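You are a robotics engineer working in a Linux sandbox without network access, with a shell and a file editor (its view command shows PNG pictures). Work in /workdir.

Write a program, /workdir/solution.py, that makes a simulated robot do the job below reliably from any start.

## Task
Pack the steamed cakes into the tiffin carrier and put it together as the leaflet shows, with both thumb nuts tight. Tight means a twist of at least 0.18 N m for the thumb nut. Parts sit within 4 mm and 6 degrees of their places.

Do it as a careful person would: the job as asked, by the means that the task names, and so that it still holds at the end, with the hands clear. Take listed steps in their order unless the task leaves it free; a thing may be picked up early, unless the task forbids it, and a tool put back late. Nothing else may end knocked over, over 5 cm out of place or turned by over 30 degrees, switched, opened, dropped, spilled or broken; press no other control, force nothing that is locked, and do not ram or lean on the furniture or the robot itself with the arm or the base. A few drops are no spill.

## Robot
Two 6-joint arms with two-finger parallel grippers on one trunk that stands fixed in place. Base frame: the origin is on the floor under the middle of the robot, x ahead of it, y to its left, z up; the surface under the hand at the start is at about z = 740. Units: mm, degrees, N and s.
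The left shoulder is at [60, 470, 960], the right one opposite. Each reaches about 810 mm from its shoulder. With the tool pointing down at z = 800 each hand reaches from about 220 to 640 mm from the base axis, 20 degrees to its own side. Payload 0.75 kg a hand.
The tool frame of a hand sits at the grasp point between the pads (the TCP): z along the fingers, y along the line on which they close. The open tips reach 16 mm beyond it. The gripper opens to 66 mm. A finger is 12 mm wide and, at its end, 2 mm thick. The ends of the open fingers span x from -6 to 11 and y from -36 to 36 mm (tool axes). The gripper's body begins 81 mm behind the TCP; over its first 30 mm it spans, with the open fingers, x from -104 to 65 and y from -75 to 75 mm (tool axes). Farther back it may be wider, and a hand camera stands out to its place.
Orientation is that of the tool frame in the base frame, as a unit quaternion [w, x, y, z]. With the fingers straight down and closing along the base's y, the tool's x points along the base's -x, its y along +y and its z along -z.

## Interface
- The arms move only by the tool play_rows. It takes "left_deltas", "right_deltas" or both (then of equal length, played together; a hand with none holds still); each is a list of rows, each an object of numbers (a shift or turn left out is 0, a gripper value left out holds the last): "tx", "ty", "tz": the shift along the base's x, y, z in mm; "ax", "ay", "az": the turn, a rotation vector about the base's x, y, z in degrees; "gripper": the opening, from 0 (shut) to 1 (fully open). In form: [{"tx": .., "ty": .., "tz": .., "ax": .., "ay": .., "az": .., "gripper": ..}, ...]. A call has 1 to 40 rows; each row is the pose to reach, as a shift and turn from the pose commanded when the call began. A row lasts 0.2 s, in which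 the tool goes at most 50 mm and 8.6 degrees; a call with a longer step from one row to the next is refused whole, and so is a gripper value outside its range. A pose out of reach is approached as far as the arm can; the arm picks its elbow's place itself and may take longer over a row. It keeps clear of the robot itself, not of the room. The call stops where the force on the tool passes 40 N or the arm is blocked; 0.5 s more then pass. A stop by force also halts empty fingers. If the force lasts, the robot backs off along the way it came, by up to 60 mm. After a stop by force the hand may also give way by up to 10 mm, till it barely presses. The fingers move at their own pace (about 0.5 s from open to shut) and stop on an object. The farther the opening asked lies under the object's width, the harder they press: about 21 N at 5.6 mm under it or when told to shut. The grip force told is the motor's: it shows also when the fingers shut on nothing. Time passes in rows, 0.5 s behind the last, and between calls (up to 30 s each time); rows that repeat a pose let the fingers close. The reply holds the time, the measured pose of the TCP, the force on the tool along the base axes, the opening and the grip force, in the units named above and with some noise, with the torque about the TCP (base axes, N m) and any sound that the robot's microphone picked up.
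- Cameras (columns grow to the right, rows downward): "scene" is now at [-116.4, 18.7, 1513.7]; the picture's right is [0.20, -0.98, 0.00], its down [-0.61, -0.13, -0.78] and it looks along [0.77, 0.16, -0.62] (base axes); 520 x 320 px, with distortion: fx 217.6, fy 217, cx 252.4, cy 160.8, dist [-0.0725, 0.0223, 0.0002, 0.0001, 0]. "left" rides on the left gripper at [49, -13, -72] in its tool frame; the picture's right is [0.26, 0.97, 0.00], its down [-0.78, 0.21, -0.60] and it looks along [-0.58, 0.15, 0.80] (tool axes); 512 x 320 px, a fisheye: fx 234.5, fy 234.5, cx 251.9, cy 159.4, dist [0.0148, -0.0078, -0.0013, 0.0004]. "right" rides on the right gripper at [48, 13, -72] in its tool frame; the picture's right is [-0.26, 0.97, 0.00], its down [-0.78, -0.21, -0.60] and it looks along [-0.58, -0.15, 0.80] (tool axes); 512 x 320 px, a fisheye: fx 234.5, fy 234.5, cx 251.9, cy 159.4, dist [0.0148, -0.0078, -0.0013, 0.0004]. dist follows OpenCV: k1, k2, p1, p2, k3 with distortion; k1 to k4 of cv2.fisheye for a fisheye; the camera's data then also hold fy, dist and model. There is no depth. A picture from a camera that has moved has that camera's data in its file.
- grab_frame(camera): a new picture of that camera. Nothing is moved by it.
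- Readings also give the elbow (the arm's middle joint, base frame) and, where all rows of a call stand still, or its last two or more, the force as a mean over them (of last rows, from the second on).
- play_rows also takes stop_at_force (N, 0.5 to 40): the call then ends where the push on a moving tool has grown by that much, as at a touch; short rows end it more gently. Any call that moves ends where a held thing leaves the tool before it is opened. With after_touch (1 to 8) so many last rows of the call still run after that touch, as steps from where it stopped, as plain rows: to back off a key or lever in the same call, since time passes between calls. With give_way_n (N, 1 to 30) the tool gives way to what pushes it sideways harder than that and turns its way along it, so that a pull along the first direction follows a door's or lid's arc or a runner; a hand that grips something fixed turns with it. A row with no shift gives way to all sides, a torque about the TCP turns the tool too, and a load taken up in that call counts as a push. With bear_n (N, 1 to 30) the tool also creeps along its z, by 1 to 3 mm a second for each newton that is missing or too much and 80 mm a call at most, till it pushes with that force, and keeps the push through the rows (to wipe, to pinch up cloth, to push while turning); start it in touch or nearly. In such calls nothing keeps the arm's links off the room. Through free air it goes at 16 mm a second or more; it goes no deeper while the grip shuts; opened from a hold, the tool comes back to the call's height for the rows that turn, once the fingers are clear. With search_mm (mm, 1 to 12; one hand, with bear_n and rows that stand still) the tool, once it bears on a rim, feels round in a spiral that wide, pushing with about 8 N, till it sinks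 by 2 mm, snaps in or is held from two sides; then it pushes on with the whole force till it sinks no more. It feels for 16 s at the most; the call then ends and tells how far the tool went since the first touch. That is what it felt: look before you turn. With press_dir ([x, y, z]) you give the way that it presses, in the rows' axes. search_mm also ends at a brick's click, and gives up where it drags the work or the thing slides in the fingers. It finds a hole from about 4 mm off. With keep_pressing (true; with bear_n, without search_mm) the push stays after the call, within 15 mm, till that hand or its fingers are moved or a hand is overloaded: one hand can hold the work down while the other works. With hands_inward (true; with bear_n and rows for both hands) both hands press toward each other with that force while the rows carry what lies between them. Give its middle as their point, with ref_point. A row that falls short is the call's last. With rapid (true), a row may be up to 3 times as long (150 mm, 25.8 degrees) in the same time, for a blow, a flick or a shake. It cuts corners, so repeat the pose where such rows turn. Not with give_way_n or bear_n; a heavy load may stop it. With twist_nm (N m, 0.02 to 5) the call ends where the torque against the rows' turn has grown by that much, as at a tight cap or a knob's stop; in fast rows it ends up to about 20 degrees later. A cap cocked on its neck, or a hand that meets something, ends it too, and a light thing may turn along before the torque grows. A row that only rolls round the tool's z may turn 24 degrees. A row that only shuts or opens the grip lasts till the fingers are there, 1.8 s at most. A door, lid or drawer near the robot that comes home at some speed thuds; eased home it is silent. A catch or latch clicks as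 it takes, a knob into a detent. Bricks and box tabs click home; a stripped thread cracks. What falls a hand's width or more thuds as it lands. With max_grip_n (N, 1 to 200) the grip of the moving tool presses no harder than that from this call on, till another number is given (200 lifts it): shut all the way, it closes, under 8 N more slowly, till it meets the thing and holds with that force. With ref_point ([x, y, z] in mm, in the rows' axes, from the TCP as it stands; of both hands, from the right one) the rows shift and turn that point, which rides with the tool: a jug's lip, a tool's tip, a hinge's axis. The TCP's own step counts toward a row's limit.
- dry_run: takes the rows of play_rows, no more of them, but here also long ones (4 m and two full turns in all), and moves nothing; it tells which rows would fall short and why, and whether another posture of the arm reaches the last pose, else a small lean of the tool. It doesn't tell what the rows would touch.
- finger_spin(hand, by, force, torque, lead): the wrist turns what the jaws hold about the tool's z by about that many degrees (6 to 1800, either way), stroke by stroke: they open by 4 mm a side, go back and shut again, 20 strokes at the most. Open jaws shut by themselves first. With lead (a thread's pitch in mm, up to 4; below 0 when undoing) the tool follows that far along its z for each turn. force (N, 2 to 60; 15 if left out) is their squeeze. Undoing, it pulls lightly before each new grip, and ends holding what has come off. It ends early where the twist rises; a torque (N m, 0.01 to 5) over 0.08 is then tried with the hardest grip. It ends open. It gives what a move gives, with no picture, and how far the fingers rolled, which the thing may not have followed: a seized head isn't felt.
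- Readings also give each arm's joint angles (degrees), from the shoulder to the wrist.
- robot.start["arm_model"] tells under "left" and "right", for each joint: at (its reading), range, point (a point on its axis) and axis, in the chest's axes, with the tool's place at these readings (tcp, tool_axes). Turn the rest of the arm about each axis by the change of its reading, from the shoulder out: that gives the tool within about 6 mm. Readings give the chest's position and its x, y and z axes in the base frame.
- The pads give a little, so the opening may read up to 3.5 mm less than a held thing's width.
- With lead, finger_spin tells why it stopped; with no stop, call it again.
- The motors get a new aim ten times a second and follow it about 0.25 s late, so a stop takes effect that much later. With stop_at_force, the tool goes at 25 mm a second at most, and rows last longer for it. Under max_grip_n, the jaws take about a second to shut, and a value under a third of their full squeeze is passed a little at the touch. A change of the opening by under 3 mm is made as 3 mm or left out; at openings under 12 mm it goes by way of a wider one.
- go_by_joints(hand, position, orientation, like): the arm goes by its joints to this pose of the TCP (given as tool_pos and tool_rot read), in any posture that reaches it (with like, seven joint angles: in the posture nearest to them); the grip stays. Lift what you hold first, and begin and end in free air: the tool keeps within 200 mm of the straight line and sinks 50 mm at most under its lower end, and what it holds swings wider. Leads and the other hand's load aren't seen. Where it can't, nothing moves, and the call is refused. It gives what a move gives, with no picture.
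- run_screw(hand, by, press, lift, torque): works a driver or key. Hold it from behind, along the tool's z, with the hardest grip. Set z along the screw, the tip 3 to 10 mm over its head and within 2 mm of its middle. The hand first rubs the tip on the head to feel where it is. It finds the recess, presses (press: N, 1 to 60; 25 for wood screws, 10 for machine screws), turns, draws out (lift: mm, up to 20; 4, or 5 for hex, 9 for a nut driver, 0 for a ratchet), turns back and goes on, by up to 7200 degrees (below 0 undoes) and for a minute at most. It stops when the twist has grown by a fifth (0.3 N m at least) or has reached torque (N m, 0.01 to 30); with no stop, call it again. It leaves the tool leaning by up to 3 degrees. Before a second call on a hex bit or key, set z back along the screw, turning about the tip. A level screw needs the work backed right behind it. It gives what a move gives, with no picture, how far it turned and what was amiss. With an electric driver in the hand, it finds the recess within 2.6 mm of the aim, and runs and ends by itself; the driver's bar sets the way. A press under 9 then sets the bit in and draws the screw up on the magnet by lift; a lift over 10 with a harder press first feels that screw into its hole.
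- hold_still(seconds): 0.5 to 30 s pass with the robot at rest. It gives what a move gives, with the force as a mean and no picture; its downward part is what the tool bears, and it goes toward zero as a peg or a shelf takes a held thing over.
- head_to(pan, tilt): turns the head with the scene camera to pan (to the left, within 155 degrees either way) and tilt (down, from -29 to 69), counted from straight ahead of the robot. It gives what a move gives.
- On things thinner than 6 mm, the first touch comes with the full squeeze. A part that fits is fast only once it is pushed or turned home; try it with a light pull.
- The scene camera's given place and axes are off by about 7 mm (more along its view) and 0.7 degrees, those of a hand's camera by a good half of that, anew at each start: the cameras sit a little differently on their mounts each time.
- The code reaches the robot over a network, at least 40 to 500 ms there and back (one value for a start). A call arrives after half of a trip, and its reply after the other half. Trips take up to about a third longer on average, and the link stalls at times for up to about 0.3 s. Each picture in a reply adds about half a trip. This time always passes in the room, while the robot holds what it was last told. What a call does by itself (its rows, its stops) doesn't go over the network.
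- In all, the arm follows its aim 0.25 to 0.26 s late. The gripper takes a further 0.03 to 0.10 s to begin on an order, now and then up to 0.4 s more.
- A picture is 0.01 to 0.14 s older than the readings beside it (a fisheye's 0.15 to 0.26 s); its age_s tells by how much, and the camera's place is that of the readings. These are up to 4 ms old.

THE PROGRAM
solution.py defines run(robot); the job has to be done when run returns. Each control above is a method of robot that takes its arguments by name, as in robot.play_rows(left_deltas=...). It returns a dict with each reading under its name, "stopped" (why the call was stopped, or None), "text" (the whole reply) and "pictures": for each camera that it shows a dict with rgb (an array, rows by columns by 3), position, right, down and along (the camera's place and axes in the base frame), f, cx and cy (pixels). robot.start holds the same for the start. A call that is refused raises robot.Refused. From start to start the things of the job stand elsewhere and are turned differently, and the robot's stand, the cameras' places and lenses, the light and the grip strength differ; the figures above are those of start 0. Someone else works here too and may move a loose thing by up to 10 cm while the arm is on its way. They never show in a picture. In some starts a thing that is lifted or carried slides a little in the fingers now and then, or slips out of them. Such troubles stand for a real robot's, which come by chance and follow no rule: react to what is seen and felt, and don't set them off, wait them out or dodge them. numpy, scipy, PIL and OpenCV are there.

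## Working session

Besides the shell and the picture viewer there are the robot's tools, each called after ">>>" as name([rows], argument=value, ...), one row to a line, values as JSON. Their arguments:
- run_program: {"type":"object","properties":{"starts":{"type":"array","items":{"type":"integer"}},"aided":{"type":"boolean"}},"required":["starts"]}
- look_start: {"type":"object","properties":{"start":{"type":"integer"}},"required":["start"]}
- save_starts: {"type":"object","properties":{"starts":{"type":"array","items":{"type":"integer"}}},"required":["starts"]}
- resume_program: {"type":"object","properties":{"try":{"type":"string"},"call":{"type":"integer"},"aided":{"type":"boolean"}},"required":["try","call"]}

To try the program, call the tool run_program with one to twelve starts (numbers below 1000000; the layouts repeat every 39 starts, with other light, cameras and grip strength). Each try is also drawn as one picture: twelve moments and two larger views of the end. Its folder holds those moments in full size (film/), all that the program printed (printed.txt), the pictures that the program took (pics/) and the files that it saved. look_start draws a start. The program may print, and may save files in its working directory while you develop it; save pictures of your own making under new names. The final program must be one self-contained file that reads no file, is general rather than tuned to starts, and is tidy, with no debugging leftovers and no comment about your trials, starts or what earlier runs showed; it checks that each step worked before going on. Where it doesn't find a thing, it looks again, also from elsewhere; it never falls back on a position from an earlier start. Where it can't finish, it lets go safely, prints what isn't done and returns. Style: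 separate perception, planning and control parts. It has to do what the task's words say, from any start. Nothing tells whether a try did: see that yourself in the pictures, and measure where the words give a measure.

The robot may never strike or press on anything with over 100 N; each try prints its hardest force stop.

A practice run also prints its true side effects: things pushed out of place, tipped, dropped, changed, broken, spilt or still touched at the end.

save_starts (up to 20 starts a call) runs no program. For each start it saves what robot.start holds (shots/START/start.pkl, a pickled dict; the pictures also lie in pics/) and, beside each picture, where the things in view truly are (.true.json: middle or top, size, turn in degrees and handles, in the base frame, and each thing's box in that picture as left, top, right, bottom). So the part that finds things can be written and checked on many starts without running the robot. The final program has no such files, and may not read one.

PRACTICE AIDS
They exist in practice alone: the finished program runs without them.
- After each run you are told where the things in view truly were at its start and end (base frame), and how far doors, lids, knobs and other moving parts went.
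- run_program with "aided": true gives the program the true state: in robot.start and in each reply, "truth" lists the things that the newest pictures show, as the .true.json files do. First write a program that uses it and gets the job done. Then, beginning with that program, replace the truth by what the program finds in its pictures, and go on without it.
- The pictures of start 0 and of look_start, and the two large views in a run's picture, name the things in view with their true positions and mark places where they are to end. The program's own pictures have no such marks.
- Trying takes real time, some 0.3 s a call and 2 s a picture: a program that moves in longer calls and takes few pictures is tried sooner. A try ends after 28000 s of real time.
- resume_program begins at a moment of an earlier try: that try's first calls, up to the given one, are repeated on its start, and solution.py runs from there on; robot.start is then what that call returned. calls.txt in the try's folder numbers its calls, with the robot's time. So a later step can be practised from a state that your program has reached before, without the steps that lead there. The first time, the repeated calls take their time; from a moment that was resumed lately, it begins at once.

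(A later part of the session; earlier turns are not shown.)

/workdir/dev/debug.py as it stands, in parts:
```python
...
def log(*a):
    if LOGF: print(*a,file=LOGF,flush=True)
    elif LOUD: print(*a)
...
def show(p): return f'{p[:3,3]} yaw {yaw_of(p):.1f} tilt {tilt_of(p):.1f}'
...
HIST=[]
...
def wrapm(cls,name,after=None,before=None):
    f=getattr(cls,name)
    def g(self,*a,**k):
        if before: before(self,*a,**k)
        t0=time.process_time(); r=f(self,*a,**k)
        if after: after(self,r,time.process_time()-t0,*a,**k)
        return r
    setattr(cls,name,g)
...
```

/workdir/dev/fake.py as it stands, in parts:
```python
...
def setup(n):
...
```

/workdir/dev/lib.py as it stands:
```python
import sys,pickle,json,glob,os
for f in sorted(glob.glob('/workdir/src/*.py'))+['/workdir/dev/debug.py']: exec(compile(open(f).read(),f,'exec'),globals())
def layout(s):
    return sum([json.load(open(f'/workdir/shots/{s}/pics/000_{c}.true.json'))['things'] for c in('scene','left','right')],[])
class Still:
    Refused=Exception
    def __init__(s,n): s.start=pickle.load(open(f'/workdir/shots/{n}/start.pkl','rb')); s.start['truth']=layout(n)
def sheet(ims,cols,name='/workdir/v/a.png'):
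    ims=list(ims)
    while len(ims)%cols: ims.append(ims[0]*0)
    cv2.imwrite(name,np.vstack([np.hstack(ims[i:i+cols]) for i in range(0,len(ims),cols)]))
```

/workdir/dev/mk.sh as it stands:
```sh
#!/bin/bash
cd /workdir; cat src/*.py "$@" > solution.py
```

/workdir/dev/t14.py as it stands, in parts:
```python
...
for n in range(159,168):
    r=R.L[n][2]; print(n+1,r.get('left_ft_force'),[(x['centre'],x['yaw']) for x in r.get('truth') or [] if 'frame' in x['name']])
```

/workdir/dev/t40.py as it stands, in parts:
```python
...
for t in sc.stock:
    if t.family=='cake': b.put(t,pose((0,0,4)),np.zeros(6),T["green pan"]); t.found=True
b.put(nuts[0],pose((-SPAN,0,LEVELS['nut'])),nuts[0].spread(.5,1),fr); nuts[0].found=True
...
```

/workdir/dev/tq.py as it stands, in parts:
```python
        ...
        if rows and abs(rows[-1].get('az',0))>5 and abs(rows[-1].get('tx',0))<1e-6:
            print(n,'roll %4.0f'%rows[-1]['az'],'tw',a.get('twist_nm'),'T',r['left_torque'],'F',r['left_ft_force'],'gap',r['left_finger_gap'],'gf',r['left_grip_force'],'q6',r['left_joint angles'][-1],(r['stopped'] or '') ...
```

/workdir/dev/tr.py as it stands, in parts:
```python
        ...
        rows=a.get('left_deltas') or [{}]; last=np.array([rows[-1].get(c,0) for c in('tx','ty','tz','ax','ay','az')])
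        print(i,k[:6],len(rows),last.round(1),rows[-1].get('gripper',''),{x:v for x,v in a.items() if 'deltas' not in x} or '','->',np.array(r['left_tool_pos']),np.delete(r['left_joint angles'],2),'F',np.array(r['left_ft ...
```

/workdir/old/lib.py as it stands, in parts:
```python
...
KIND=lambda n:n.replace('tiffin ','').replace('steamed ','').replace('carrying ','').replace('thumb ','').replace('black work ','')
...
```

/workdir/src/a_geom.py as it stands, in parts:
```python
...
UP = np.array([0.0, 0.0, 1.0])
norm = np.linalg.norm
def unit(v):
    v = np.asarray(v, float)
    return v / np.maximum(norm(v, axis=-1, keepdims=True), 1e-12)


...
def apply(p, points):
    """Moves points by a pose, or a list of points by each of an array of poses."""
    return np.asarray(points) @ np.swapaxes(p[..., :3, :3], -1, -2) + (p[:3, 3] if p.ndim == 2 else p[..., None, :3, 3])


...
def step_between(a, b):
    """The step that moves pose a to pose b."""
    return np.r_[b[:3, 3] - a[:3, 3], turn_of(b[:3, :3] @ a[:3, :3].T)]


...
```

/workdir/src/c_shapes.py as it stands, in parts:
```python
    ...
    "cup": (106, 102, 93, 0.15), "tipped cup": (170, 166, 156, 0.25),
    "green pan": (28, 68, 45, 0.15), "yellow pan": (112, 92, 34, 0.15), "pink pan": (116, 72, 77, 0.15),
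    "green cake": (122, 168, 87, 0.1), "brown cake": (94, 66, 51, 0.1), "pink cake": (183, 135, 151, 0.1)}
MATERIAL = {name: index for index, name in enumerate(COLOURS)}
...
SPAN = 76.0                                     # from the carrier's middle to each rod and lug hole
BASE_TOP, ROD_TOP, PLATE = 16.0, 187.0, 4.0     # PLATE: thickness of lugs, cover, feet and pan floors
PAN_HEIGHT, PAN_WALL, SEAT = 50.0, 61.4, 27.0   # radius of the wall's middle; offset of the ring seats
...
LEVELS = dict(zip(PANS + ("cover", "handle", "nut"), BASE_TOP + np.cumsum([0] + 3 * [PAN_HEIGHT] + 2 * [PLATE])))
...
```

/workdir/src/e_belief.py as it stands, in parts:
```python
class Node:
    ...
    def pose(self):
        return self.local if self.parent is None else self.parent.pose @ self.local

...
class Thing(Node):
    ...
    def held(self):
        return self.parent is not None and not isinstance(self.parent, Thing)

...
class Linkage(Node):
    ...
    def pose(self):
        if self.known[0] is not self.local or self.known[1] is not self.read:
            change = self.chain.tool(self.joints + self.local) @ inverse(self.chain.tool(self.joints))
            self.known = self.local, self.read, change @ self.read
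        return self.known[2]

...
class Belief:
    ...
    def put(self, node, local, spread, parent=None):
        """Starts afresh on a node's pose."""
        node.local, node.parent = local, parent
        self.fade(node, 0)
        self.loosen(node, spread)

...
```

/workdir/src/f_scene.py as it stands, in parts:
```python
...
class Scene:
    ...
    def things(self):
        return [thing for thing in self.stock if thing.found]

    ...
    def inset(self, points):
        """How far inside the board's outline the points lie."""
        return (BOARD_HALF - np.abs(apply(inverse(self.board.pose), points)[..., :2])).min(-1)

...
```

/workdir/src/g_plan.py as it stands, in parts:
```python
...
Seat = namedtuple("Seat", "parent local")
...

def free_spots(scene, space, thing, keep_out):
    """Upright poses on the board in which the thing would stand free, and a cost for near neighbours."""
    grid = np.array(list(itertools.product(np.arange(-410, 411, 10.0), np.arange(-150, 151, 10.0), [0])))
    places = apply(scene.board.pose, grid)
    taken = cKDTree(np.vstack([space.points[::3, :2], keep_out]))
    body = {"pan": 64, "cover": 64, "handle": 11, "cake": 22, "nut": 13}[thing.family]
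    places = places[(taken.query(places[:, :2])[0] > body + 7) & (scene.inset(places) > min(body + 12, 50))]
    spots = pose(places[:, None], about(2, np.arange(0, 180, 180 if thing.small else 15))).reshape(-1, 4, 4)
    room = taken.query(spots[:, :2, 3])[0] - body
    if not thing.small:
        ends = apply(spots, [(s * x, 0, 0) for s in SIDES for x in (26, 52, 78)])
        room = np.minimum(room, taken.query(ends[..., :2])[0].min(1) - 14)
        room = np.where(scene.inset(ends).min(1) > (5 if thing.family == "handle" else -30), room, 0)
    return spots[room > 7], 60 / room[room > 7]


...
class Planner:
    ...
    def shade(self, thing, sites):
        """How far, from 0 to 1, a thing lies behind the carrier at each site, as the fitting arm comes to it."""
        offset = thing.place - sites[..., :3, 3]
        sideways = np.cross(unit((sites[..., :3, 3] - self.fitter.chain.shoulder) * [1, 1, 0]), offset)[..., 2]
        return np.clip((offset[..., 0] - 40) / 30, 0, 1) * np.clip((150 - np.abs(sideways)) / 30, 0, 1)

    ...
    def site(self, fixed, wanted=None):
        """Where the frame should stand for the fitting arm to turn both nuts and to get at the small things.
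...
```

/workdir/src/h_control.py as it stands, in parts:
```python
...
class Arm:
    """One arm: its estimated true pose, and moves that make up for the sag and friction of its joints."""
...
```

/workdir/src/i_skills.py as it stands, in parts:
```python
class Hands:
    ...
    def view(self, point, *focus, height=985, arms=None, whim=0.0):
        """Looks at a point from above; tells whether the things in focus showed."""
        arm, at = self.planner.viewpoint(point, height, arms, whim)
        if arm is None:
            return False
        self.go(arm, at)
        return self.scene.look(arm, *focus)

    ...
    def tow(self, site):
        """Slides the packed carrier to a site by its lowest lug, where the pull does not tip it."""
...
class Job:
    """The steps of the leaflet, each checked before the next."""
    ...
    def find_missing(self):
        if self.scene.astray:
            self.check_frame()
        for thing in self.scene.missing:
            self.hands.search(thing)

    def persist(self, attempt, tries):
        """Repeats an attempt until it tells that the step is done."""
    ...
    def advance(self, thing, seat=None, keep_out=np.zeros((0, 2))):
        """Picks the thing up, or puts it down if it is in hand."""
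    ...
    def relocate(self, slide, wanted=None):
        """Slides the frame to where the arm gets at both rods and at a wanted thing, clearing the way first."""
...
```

```bash
cd /workdir/dev; cat > x10.py <<'E'
# tow experiment
def tstate(job):
    R=job.rig.robot
    return [(KIND(x['name']),x['centre'],x['yaw'],x.get('tilt')) for x in R.truth or [] if KIND(x['name']) in('frame','green pan','pink pan','handle')]
wrapm(Hands,'tow',before=lambda self,site:log('  TOW to',show(site),'from',show(self.scene.frame.pose),tstate(self)),
      after=lambda self,r,dt,site:(log('  TOWED',show(self.scene.frame.pose),tstate(self)),HIST.append('TOW')))
_play=Arm.play
def _pl(self,rows,**o):
    r=_play(self,rows,**o); R=self.rig.robot
    if self.held is not None and self.held.kind=='frame': log(f'     [{R.n}] rows {len(rows)} gap {self.gap} F',R.reply.get('left_ft_force'),'T',R.reply.get('left_torque'),show(self.held.pose))
    return r
Arm.play=_pl
def stage(job,kind):
    sc=job.scene; fr=sc.frame; fs=free_spots
    t=min((t for t in sc.stock if t.kind==kind),key=lambda t:norm(t.place-job.rig.left.chain.shoulder))
    away=unit((fr.place-job.rig.left.chain.shoulder)*[1,1,0])
    def spots(scene,space,thing,keep_out):
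        s,c=fs(scene,space,thing,keep_out); off=s[:,:3,3]-fr.place
        d=norm((off-away*(108+10*(kind!='nut')))[:,:2],axis=1); k=np.argsort(d+1000*(off[:,0]<72))[:5]
        return s[k],d[k]/3
    def attempt():
        if t.parent is None and job.planner.shade(t,fr.pose)>.7 and norm(t.place-fr.place)<140: return True
        job.advance(t); return False
    globals()['free_spots']=spots; oc=onward_costs; 
    try: job.persist(attempt,5)
    except Trouble as e: log('STAGING FAILED',e)
    finally: globals()['free_spots']=fs
    log('STAGED',kind,t.place,'frame',show(fr.pose)); job.staged=t
def fetch(job,seat):
    t=job.staged
    def attempt():
        if t.parent is seat.parent:
            job.hands.view(t.place,job.scene.frame,t,arms=[job.rig.left]); log('FETCHED',t.local[:3,3],job.scene.seen.get(t)); job.fitted.append(t); return True
        if not t.held: job.relocate(job.hands.tow,t)
        job.advance(t,seat); return False
    job.persist(attempt,12)
def shove(job,k):
    sc=job.scene; fr=sc.frame; P=job.planner; sc_=P.site_costs
    steps=[(-90,0),(0,-90),(-60,60),(0,120),(-60,-60),(30,90)]
    goal=fr.place+[*steps[k%6],0]
    P.site_costs=lambda sites:norm(sites[:,:3,3]-goal,axis=1)/1.5+(np.minimum(sc.inset(apply(sites,list(itertools.product((-94,94),(-67,67),[0])))).min(1),0)/4)**2
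    t=max((t for t in sc.things[2:] if t.parent is None and t is not fr),key=lambda t:norm(t.place-fr.place))
    try:
        job.find_missing(); site,bl,_=P.site([x for x in sc.things],t)
    finally: P.site_costs=sc_
    if norm(step_between(fr.pose,site))>1:
        job.persist(lambda:(job.hands.tow(site),sc.astray)[1],3); job.find_missing(); log('SHOVED',step_between(site,fr.pose),tstate(job))
def _steps(self):
    frame,sc=self.scene.frame,self.scene; v=int(abs(self.rig.robot.start['left_tool_pos'][0])*10); P=functools.partial
    T={t.kind:t for t in sc.stock}; put=lambda k:(f'put {k}',P(self.install,k,Seat(frame,pose(LEVELS[k]*UP))))
    log('VARIANT',v%2,v//2%6)
    yield 'find',self.find_things
    yield put('green pan')
    yield 'bring',P(self.relocate,P(self.hands.haul,T['green pan']))
    yield 'stage',P(stage,self,'nut' if v%2 else 'pink cake')
    yield put('yellow pan')
    yield put('pink pan')
    if v%2:
        yield put('cover')
        yield put('handle')
        yield 'fetch',P(fetch,self,Seat(frame,pose((-SPAN,0,LEVELS['nut']))))
        yield 'shove',P(shove,self,v//2)
    else:
        yield 'fetch',P(fetch,self,Seat(T['pink pan'],pose((SEAT,0,PLATE))))
        yield 'shove',P(shove,self,v//2)
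        yield 'shove',P(shove,self,v//2+1)
Job.steps=_steps
E
cat > t47.py <<'E'
from fake import *
import lib
exec(compile(open('/workdir/dev/x10.py').read(),'x10','exec'),lib.__dict__)
lib.LOUD=True
for n in map(int,sys.argv[1:]):
    R,job=setup(n); HIST.clear(); job.scene.astray=False
    try:
        for words,step in job.steps(): log('==',words); step()
        res='ok'
    except Trouble as e: res=f'FAIL {words}: {e}'
    print('RESULT',n,res,R.t,' '.join(HIST),flush=True)
E
(OMP_NUM_THREADS=1 python3 t47.py 15 30 14 24 > /tmp/t47a.txt 2>&1 &  OMP_NUM_THREADS=1 python3 t47.py 4 16 10 18 > /tmp/t47b.txt 2>&1; wait); grep -hE "VARIANT|STAG|TOW|SHOVED|RESULT|FETCH|Error|Trying|File" /tmp/t47?.txt | cut -c1-220
```

```text
VARIANT 1 5
STAGING FAILED too many tries
STAGED nut [575.1 185.1 779. ] frame [515. 305. 749.] yaw -90.0 tilt 0.0
FETCHED [-76.   0. 181.] (100, 1)
  TOW to [545. 395. 749.] yaw -90.0 tilt 0.0 from [515. 305. 749.] yaw -90.0 tilt 0.0 []
  TOWED [545. 395. 749.] yaw -90.0 tilt 0.0 []
SHOVED [0. 0. 0. 0. 0. 0.] []
RESULT 15 ok 507.8000000000004 haul(15,120,0) reach515 nut/l:81 nut/l:88 nut/l:11 yp/r:7 haul(30,90,0) TOW
VARIANT 1 5
STAGED nut [566.3 145.  762.3] frame [500. 260. 749.] yaw -90.0 tilt 0.0
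  TOW to [500. 350. 749.] yaw -90.0 tilt 0.0 from [500. 260. 749.] yaw -90.0 tilt 0.0 []
  TOWED [500. 350. 749.] yaw -90.0 tilt 0.0 []
FETCHED [-76.   0. 181.] (100, 1)
  TOW to [530. 440. 749.] yaw -90.0 tilt 0.0 from [500. 350. 749.] yaw -90.0 tilt 0.0 []
  TOWED [530. 440. 749.] yaw -90.0 tilt 0.0 []
SHOVED [0. 0. 0. 0. 0. 0.] []
RESULT 30 ok 548.6000000000003 haul(0,75,0) reach525 nut/l:112 yp/r:8 haul(0,90,0) TOW nut/l:36 nut/l:11 haul(30,90,0) TOW
VARIANT 0 5
STAGING FAILED too many tries
STAGED pink cake [485.1 155.  779. ] frame [500. 285. 749.] yaw -90.0 tilt 0.0
FETCHED [27.  0.  4.] (100, 1)
  TOW to [530. 375. 749.] yaw -90.0 tilt 0.0 from [500. 285. 749.] yaw -90.0 tilt 0.0 []
  TOWED [530. 375. 749.] yaw -90.0 tilt 0.0 []
SHOVED [0. 0. 0. 0. 0. 0.] []
  TOW to [500. 375. 749.] yaw -90.0 tilt 0.0 from [530. 375. 749.] yaw -90.0 tilt 0.0 []
  TOWED [500. 375. 749.] yaw -90.0 tilt 0.0 []
SHOVED [0. 0. 0. 0. 0. 0.] []
RESULT 14 ok 367.40000000000003 reach512 pc/l:78 pc/l:83 pc/l:8 haul(30,90,0) TOW haul(-30,0,0) TOW
VARIANT 0 1
STAGED pink cake [613.5 197.7 749. ] frame [510. 250. 749.] yaw -90.0 tilt 0.0
  TOW to [450. 400. 749.] yaw -90.0 tilt 0.0 from [510. 250. 749.] yaw -90.0 tilt 0.0 []
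  TOWED [450. 400. 749.] yaw -90.0 tilt 0.0 []
FETCHED [27. -0.  4.] (100, 1)
  TOW to [480. 310. 749.] yaw -90.0 tilt 0.0 from [450. 400. 749.] yaw -90.0 tilt 0.0 []
  TOWED [480. 310. 749.] yaw -90.0 tilt 0.0 []
SHOVED [-0.  0.  0.  0.  0.  0.] []
  TOW to [450. 370. 749.] yaw -90.0 tilt 0.0 from [480. 310. 749.] yaw -90.0 tilt 0.0 []
  TOWED [450. 370. 749.] yaw -90.0 tilt 0.0 []
SHOVED [-0.  0.  0.  0.  0.  0.] []
RESULT 24 ok 422.2000000000001 han/l:6 haul(-90,15,0) reach539 pc/l:14 nut/l:9 haul(-60,150,0) TOW haul(30,-90,0) TOW haul(-30,60,0) TOW
VARIANT 1 3
STAGED nut [616.5 267.1 749. ] frame [521. 301. 749.] yaw -89.0 tilt 0.0
  TOW to [461. 451. 749.] yaw -89.0 tilt 0.0 from [521. 301. 749.] yaw -89.0 tilt 0.0 []
  TOWED [461. 451. 749.] yaw -89.0 tilt 0.0 []
FETCHED [-76.   0. 181.] (100, 1)
  TOW to [431. 541. 749.] yaw -89.0 tilt 0.0 from [461. 451. 749.] yaw -89.0 tilt 0.0 []
  TOWED [431. 541. 749.] yaw -89.0 tilt 0.0 []
SHOVED [ 0. -0.  0.  0.  0.  0.] []
RESULT 4 ok 471.6000000000002 haul(-30,15,0) reach523 nut/l:58 haul(-60,150,0) TOW nut/l:7 haul(-30,90,0) TOW
VARIANT 1 4
STAGED nut [588.5 203.8 749. ] frame [495. 253. 749.] yaw -93.0 tilt 0.0
  TOW to [495. 373. 749.] yaw -93.0 tilt 0.0 from [495. 253. 749.] yaw -93.0 tilt 0.0 []
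  TOWED [495. 373. 749.] yaw -93.0 tilt 0.0 []
FETCHED [-76.   0. 181.] (100, 1)
  TOW to [465. 313. 749.] yaw -93.0 tilt 0.0 from [495. 373. 749.] yaw -93.0 tilt 0.0 []
  TOWED [465. 313. 749.] yaw -93.0 tilt 0.0 []
SHOVED [ 0. -0.  0.  0.  0. -0.] []
RESULT 16 ok 553.0000000000003 pp/l:7 han/l:8 haul(-105,120,0) reach521 nut/l:52 yp/r:13 haul(0,120,0) TOW haul(-30,-60,0) TOW
VARIANT 1 3
STAGING FAILED too many tries
STAGED nut [580.1 200.1 779. ] frame [534. 320. 749.] yaw -90.0 tilt 0.0
FETCHED [-76.   0. 181.] (100, 1)
  TOW to [534. 350. 749.] yaw -90.0 tilt 0.0 from [534. 320. 749.] yaw -90.0 tilt 0.0 []
  TOWED [534. 350. 749.] yaw -90.0 tilt 0.0 []
SHOVED [0. 0. 0. 0. 0. 0.] []
RESULT 10 ok 507.20000000000033 haul(30,180,0) reach525 nut/l:83 nut/l:90 nut/l:10 yp/r:8 haul(0,30,0) TOW
VARIANT 1 5
STAGED nut [623.9 295.6 749. ] frame [535.  324.5 749. ] yaw -90.0 tilt 0.0
  TOW to [415.  234.5 749. ] yaw -90.0 tilt 0.0 from [535.  324.5 749. ] yaw -90.0 tilt 0.0 []
  TOWED [415.  234.5 749. ] yaw -90.0 tilt 0.0 []
FETCHED [-76.   0. 181.] (100, 1)
  TOW to [445.  294.5 749. ] yaw -90.0 tilt 0.0 from [415.  234.5 749. ] yaw -90.0 tilt 0.0 []
  TOWED [445.  294.5 749. ] yaw -90.0 tilt 0.0 []
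SHOVED [0. 0. 0. 0. 0. 0.] []
RESULT 18 ok 529.8000000000003 haul(-15,240,0) reach524 nut/l:101 yp/r:11 haul(-120,-90,0) TOW nut/l:8 haul(30,60,0) TOW
```

```bash
cd /workdir; cp -r src old/src_v14a; dev/mk.sh dev/debug.py dev/full.py dev/x10.py; python3 -c "import solution"
```

```text
(no output)
```

>>> run_program(starts=[30,24,4,16,18,14], aided=true)

```text
start 30: the program ran to its end; ended at 561 s after 244 calls; force stops 0; side effects: none; picture: runs/035_start30/film.png
truly, at the start (base frame, mm): tiffin frame middle [500.0, 185.0, 842.0], turned -90.0 degrees; green tiffin pan middle [563.0, 392.0, 774.0], turned 93.0 degrees; green steamed cake middle [471.0, 639.0, 760.0], turned 178.0 degrees; green steamed cake middle [441.0, -223.0, 768.0], turned -58.0 degrees; yellow tiffin pan middle [525.0, -33.0, 774.0], turned -90.0 degrees; brown steamed cake middle [549.0, 584.0, 768.0], turned -34.0 degrees; brown steamed cake middle [544.0, -195.0, 768.0], turned -56.0 degrees; pink tiffin pan middle [367.0, 403.0, 774.0], turned -90.0 degrees; pink steamed cake middle [362.0, 543.0, 768.0], turned 85.0 degrees; pink steamed cake middle [371.0, -163.0, 768.0], turned -154.0 degrees; tiffin cover middle [367.0, -33.0, 760.0], turned -90.0 degrees; carrying handle middle [387.0, 185.0, 778.0], turned -90.0 degrees; thumb nut middle [270.0, 172.0, 752.0], turned -92.0 degrees; thumb nut middle [300.0, 102.0, 756.0], turned 94.0 degrees; black work board middle [445.0, 185.0, 744.0], turned -90.0 degrees; prayer mat middle [470.0, -395.0, 742.0], its own corners [[292.0, -277.0, 741.0], [292.0, -516.0, 741.0], [649.0, -519.0, 741.0], [649.0, -271.0, 741.0]], 100% lying open
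truly, at the end (base frame, mm): tiffin frame middle [516.0, 321.0, 842.0], turned -91.0 degrees; green tiffin pan middle [516.0, 322.0, 790.0], turned 88.0 degrees; green steamed cake middle [471.0, 639.0, 760.0], turned 178.0 degrees; green steamed cake middle [441.0, -223.0, 768.0], turned -57.0 degrees; yellow tiffin pan middle [517.0, 322.0, 840.0], turned -91.0 degrees; brown steamed cake middle [549.0, 584.0, 768.0], turned -34.0 degrees; brown steamed cake middle [544.0, -195.0, 768.0], turned -56.0 degrees; pink tiffin pan middle [517.0, 322.0, 890.0], turned 89.0 degrees; pink steamed cake middle [362.0, 543.0, 768.0], turned 85.0 degrees; pink steamed cake middle [371.0, -163.0, 768.0], turned -154.0 degrees; tiffin cover middle [517.0, 321.0, 926.0], turned -91.0 degrees; carrying handle middle [516.0, 321.0, 948.0], turned 89.0 degrees; thumb nut middle [518.0, 397.0, 936.0], turned 41.0 degrees; thumb nut middle [300.0, 102.0, 756.0], turned 94.0 degrees; prayer mat middle [470.0, -395.0, 742.0], its own corners [[292.0, -277.0, 741.0], [292.0, -516.0, 741.0], [649.0, -519.0, 741.0], [649.0, -271.0, 741.0]], 100% lying open; black work board middle [445.0, 185.0, 744.0], turned -90.0 degrees
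The carrier is packed and put together, and both thumb nuts are tight.
robot 561s real 1047s cpu 70s calls 244 haul(0,75,0) reach530 nut/l:109 nut/l:107 nut/l:37 yp/r:9 nut/l:14 haul(30,90,0) TOW

start 24: the program ran to its end; ended at 439 s after 185 calls; force stops 0; side effects: none; picture: runs/035_start24/film.png
truly, at the start (base frame, mm): tiffin frame middle [600.0, 235.0, 842.0], turned -90.0 degrees; green tiffin pan middle [625.0, 453.0, 774.0], turned -90.0 degrees; green steamed cake middle [423.0, 601.0, 768.0], turned -179.0 degrees; green steamed cake middle [543.0, -159.0, 768.0], turned -169.0 degrees; yellow tiffin pan middle [625.0, 17.0, 774.0], turned -90.0 degrees; brown steamed cake middle [545.0, 600.0, 768.0], turned -90.0 degrees; brown steamed cake middle [650.0, -182.0, 768.0], turned -74.0 degrees; pink tiffin pan middle [467.0, 453.0, 774.0], turned -90.0 degrees; pink steamed cake middle [674.0, 633.0, 768.0], turned -123.0 degrees; pink steamed cake middle [460.0, -130.0, 768.0], turned -90.0 degrees; tiffin cover middle [467.0, 17.0, 760.0], turned -90.0 degrees; carrying handle middle [488.0, 206.0, 778.0], turned -87.0 degrees; thumb nut middle [370.0, 239.0, 752.0], turned 95.0 degrees; thumb nut middle [415.0, 185.0, 756.0], turned -127.0 degrees; prayer mat middle [570.0, -345.0, 742.0], its own corners [[392.0, -227.0, 741.0], [392.0, -466.0, 741.0], [749.0, -469.0, 741.0], [749.0, -221.0, 741.0]], 100% lying open; black work board middle [545.0, 235.0, 744.0], turned -90.0 degrees
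truly, at the end (base frame, mm): tiffin frame middle [457.0, 398.0, 842.0], turned -87.0 degrees; green tiffin pan middle [456.0, 399.0, 790.0], turned -87.0 degrees; green steamed cake middle [423.0, 601.0, 768.0], turned -179.0 degrees; green steamed cake middle [543.0, -159.0, 768.0], turned -169.0 degrees; yellow tiffin pan middle [456.0, 399.0, 840.0], turned -87.0 degrees; brown steamed cake middle [545.0, 600.0, 768.0], turned -90.0 degrees; brown steamed cake middle [650.0, -182.0, 768.0], turned -74.0 degrees; pink tiffin pan middle [457.0, 399.0, 890.0], turned 93.0 degrees; pink steamed cake middle [457.0, 426.0, 888.0], turned -20.0 degrees; pink steamed cake middle [460.0, -130.0, 768.0], turned -90.0 degrees; tiffin cover middle [467.0, 17.0, 760.0], turned -90.0 degrees; carrying handle middle [604.0, 483.0, 778.0], turned -105.0 degrees; thumb nut middle [370.0, 239.0, 752.0], turned 95.0 degrees; thumb nut middle [414.0, 126.0, 756.0], turned -141.0 degrees; prayer mat middle [570.0, -345.0, 742.0], its own corners [[392.0, -227.0, 741.0], [392.0, -466.0, 741.0], [749.0, -469.0, 741.0], [749.0, -221.0, 741.0]], 100% lying open; black work board middle [545.0, 235.0, 744.0], turned -90.0 degrees
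The carrier is packed and put together, and both thumb nuts are tight.
robot 438s real 863s cpu 51s calls 185 han/l:6 haul(-90,15,0) reach540 pc/l:11 nut/l:7 haul(-60,150,-0) TOW haul(30,-60,0) TOW haul(-30,60,-0) TOW

start 4: the program ran to its end; ended at 604 s after 214 calls; force stops 0; side effects: none; picture: runs/035_start4/film.png
truly, at the start (base frame, mm): tiffin frame middle [551.0, 286.0, 842.0], turned -89.0 degrees; green tiffin pan middle [572.0, 504.0, 774.0], turned -89.0 degrees; green steamed cake middle [398.0, 678.0, 768.0], turned 135.0 degrees; green steamed cake middle [501.0, -80.0, 768.0], turned -89.0 degrees; yellow tiffin pan middle [579.0, 68.0, 774.0], turned -89.0 degrees; brown steamed cake middle [605.0, 724.0, 763.0], turned -115.0 degrees; brown steamed cake middle [567.0, -78.0, 768.0], turned -167.0 degrees; pink tiffin pan middle [414.0, 502.0, 774.0], turned -89.0 degrees; pink steamed cake middle [530.0, 659.0, 768.0], turned 125.0 degrees; pink steamed cake middle [416.0, -81.0, 768.0], turned -89.0 degrees; tiffin cover middle [421.0, 66.0, 760.0], turned -89.0 degrees; carrying handle middle [396.0, 299.0, 778.0], turned 90.0 degrees; thumb nut middle [350.0, 295.0, 756.0], turned 50.0 degrees; thumb nut middle [347.0, 220.0, 756.0], turned -139.0 degrees; black work board middle [496.0, 285.0, 744.0], turned -89.0 degrees; prayer mat middle [520.0, -295.0, 742.0], its own corners [[342.0, -177.0, 741.0], [342.0, -416.0, 741.0], [699.0, -418.0, 741.0], [699.0, -171.0, 741.0]], 100% lying open
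truly, at the end (base frame, mm): tiffin frame middle [465.0, 496.0, 842.0], turned -88.0 degrees; green tiffin pan middle [465.0, 497.0, 790.0], turned -88.0 degrees; green steamed cake middle [398.0, 679.0, 768.0], turned 135.0 degrees; green steamed cake middle [501.0, -80.0, 768.0], turned -89.0 degrees; yellow tiffin pan middle [465.0, 496.0, 840.0], turned -88.0 degrees; brown steamed cake middle [605.0, 724.0, 763.0], turned -115.0 degrees; brown steamed cake middle [567.0, -78.0, 768.0], turned -167.0 degrees; pink tiffin pan middle [465.0, 496.0, 890.0], turned 92.0 degrees; pink steamed cake middle [529.0, 659.0, 768.0], turned 125.0 degrees; pink steamed cake middle [416.0, -81.0, 768.0], turned -89.0 degrees; tiffin cover middle [466.0, 495.0, 926.0], turned -88.0 degrees; carrying handle middle [466.0, 495.0, 948.0], turned 92.0 degrees; thumb nut middle [462.0, 572.0, 936.0], turned -110.0 degrees; thumb nut middle [346.0, 220.0, 756.0], turned -139.0 degrees; black work board middle [495.0, 285.0, 744.0], turned -89.0 degrees; prayer mat middle [520.0, -295.0, 742.0], its own corners [[342.0, -177.0, 741.0], [342.0, -416.0, 741.0], [699.0, -418.0, 741.0], [699.0, -171.0, 741.0]], 100% lying open
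The carrier is packed and put together, and both thumb nuts are tight.
robot 604s real 1044s cpu 54s calls 214 haul(-30,0,-0) reach526 nut/l:59 haul(-60,150,-0) TOW nut/l:9 haul(0,90,0) TOW

start 16: the program ran to its end; ended at 741 s after 265 calls; force stops 0; side effects: none; picture: runs/035_start16/film.png
truly, at the start (base frame, mm): tiffin frame middle [600.0, 133.0, 842.0], turned -93.0 degrees; green tiffin pan middle [637.0, 349.0, 774.0], turned -93.0 degrees; green steamed cake middle [437.0, 533.0, 768.0], turned -169.0 degrees; green steamed cake middle [543.0, -268.0, 768.0], turned -32.0 degrees; yellow tiffin pan middle [612.0, -86.0, 774.0], turned -93.0 degrees; brown steamed cake middle [553.0, 515.0, 768.0], turned -109.0 degrees; brown steamed cake middle [629.0, -258.0, 768.0], turned 153.0 degrees; pink tiffin pan middle [496.0, 369.0, 774.0], turned -92.0 degrees; pink steamed cake middle [651.0, 541.0, 768.0], turned -179.0 degrees; pink steamed cake middle [474.0, -215.0, 768.0], turned 127.0 degrees; tiffin cover middle [455.0, -77.0, 760.0], turned -93.0 degrees; carrying handle middle [487.0, 139.0, 778.0], turned -93.0 degrees; thumb nut middle [371.0, 53.0, 751.0], turned 98.0 degrees; thumb nut middle [428.0, 105.0, 756.0], turned -93.0 degrees; black work board middle [545.0, 136.0, 744.0], turned -93.0 degrees
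truly, at the end (base frame, mm): tiffin frame middle [459.0, 303.0, 842.0], turned -95.0 degrees; green tiffin pan middle [458.0, 302.0, 790.0], turned -94.0 degrees; green steamed cake middle [437.0, 533.0, 768.0], turned -169.0 degrees; green steamed cake middle [543.0, -268.0, 768.0], turned -32.0 degrees; yellow tiffin pan middle [458.0, 302.0, 840.0], turned -95.0 degrees; brown steamed cake middle [553.0, 515.0, 768.0], turned -109.0 degrees; brown steamed cake middle [628.0, -258.0, 768.0], turned 153.0 degrees; pink tiffin pan middle [459.0, 302.0, 890.0], turned 85.0 degrees; pink steamed cake middle [651.0, 541.0, 768.0], turned -179.0 degrees; pink steamed cake middle [474.0, -215.0, 768.0], turned 127.0 degrees; tiffin cover middle [460.0, 302.0, 926.0], turned -95.0 degrees; carrying handle middle [459.0, 302.0, 948.0], turned -95.0 degrees; thumb nut middle [465.0, 379.0, 936.0], turned 153.0 degrees; thumb nut middle [574.0, 294.0, 756.0], turned -95.0 degrees; prayer mat middle [570.0, -445.0, 742.0], its own corners [[392.0, -327.0, 741.0], [392.0, -566.0, 741.0], [749.0, -569.0, 741.0], [749.0, -321.0, 741.0]], 100% lying open
The carrier is packed and put together, and both thumb nuts are tight.
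robot 741s real 1261s cpu 77s calls 265 han/l:6 nut/l:8 haul(-150,45,-0) reach531 nut/l:56 yp/r:37 haul(30,180,0) TOW nut/l:6 haul(-30,-60,0) TOW

start 18: the program ran to its end; ended at 604 s after 253 calls; force stops 0; side effects: none; picture: runs/035_start18/film.png
truly, at the start (base frame, mm): tiffin frame middle [550.0, 85.0, 842.0], turned -90.0 degrees; green tiffin pan middle [575.0, 303.0, 774.0], turned -90.0 degrees; green steamed cake middle [370.0, 450.0, 768.0], turned 4.0 degrees; green steamed cake middle [472.0, -296.0, 768.0], turned 82.0 degrees; yellow tiffin pan middle [575.0, -133.0, 774.0], turned -90.0 degrees; brown steamed cake middle [486.0, 539.0, 760.0], turned -14.0 degrees; brown steamed cake middle [600.0, -280.0, 768.0], turned 41.0 degrees; pink tiffin pan middle [383.0, 307.0, 774.0], turned 92.0 degrees; pink steamed cake middle [591.0, 480.0, 768.0], turned 21.0 degrees; pink steamed cake middle [317.0, -271.0, 763.0], turned -10.0 degrees; tiffin cover middle [396.0, -109.0, 760.0], turned 16.0 degrees; carrying handle middle [437.0, 85.0, 778.0], turned -90.0 degrees; thumb nut middle [326.0, 135.0, 751.0], turned 63.0 degrees; thumb nut middle [347.0, 51.0, 756.0], turned -115.0 degrees; black work board middle [495.0, 85.0, 744.0], turned -90.0 degrees; prayer mat middle [520.0, -495.0, 742.0], its own corners [[342.0, -377.0, 741.0], [342.0, -616.0, 741.0], [699.0, -619.0, 741.0], [699.0, -371.0, 741.0]], 100% lying open
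truly, at the end (base frame, mm): tiffin frame middle [478.0, 325.0, 842.0], turned -90.0 degrees; green tiffin pan middle [478.0, 326.0, 790.0], turned -90.0 degrees; green steamed cake middle [370.0, 450.0, 768.0], turned 4.0 degrees; green steamed cake middle [472.0, -296.0, 768.0], turned 82.0 degrees; yellow tiffin pan middle [479.0, 326.0, 840.0], turned -90.0 degrees; brown steamed cake middle [486.0, 539.0, 760.0], turned -14.0 degrees; brown steamed cake middle [600.0, -280.0, 768.0], turned 41.0 degrees; pink tiffin pan middle [479.0, 326.0, 890.0], turned 90.0 degrees; pink steamed cake middle [591.0, 480.0, 768.0], turned 21.0 degrees; pink steamed cake middle [317.0, -271.0, 763.0], turned -11.0 degrees; tiffin cover middle [479.0, 326.0, 926.0], turned 90.0 degrees; carrying handle middle [479.0, 326.0, 948.0], turned -90.0 degrees; thumb nut middle [477.0, 401.0, 936.0], turned -154.0 degrees; thumb nut middle [347.0, 51.0, 756.0], turned -115.0 degrees; prayer mat middle [520.0, -495.0, 742.0], its own corners [[342.0, -377.0, 741.0], [342.0, -616.0, 741.0], [699.0, -619.0, 741.0], [699.0, -371.0, 741.0]], 100% lying open
Trying again: the yellow pan is not where it was.
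The carrier is packed and put together, and both thumb nuts are tight.
robot 604s real 1115s cpu 78s calls 253 haul(-15,255,-0) reach529 nut/l:70 yp/r:11 haul(-90,-90,-0) TOW nut/l:8 haul(30,90,-0) TOW

start 14: the program ran to its end; ended at 387 s after 165 calls; force stops 0; side effects: none; picture: runs/035_start14/film.png
truly, at the start (base frame, mm): tiffin frame middle [500.0, 285.0, 842.0], turned -90.0 degrees; green tiffin pan middle [525.0, 503.0, 774.0], turned -90.0 degrees; green steamed cake middle [438.0, 718.0, 764.0], turned 109.0 degrees; green steamed cake middle [429.0, -130.0, 768.0], turned 22.0 degrees; yellow tiffin pan middle [525.0, 67.0, 774.0], turned -90.0 degrees; brown steamed cake middle [466.0, 630.0, 768.0], turned 176.0 degrees; brown steamed cake middle [554.0, -115.0, 768.0], turned -143.0 degrees; pink tiffin pan middle [367.0, 503.0, 774.0], turned -90.0 degrees; pink steamed cake middle [544.0, 688.0, 768.0], turned -64.0 degrees; pink steamed cake middle [360.0, -80.0, 768.0], turned -90.0 degrees; tiffin cover middle [367.0, 67.0, 760.0], turned -90.0 degrees; carrying handle middle [387.0, 285.0, 778.0], turned -90.0 degrees; thumb nut middle [288.0, 370.0, 756.0], turned -135.0 degrees; thumb nut middle [311.0, 219.0, 756.0], turned 51.0 degrees; black work board middle [445.0, 285.0, 744.0], turned -90.0 degrees; leaflet middle [743.0, 376.0, 873.0], turned -89.0 degrees
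truly, at the end (base frame, mm): tiffin frame middle [506.0, 357.0, 842.0], turned -87.0 degrees; green tiffin pan middle [505.0, 358.0, 790.0], turned -87.0 degrees; green steamed cake middle [438.0, 718.0, 764.0], turned 108.0 degrees; green steamed cake middle [429.0, -130.0, 768.0], turned 22.0 degrees; yellow tiffin pan middle [505.0, 358.0, 840.0], turned -86.0 degrees; brown steamed cake middle [466.0, 630.0, 768.0], turned 176.0 degrees; brown steamed cake middle [554.0, -115.0, 768.0], turned -143.0 degrees; pink tiffin pan middle [506.0, 358.0, 890.0], turned 94.0 degrees; pink steamed cake middle [506.0, 384.0, 888.0], turned -15.0 degrees; pink steamed cake middle [360.0, -80.0, 768.0], turned -90.0 degrees; tiffin cover middle [367.0, 67.0, 760.0], turned -90.0 degrees; carrying handle middle [387.0, 285.0, 778.0], turned -90.0 degrees; thumb nut middle [288.0, 370.0, 756.0], turned -135.0 degrees; thumb nut middle [311.0, 219.0, 756.0], turned 51.0 degrees; prayer mat middle [470.0, -295.0, 742.0], its own corners [[292.0, -177.0, 741.0], [292.0, -416.0, 741.0], [649.0, -419.0, 741.0], [649.0, -171.0, 741.0]], 100% lying open; black work board middle [445.0, 285.0, 744.0], turned -90.0 degrees
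The carrier is packed and put together, and both thumb nuts are tight.
robot 387s real 738s cpu 42s calls 165 reach513 pc/l:65 pc/l:71 pc/l:6 haul(30,90,0) TOW haul(-30,0,-0) TOW
```

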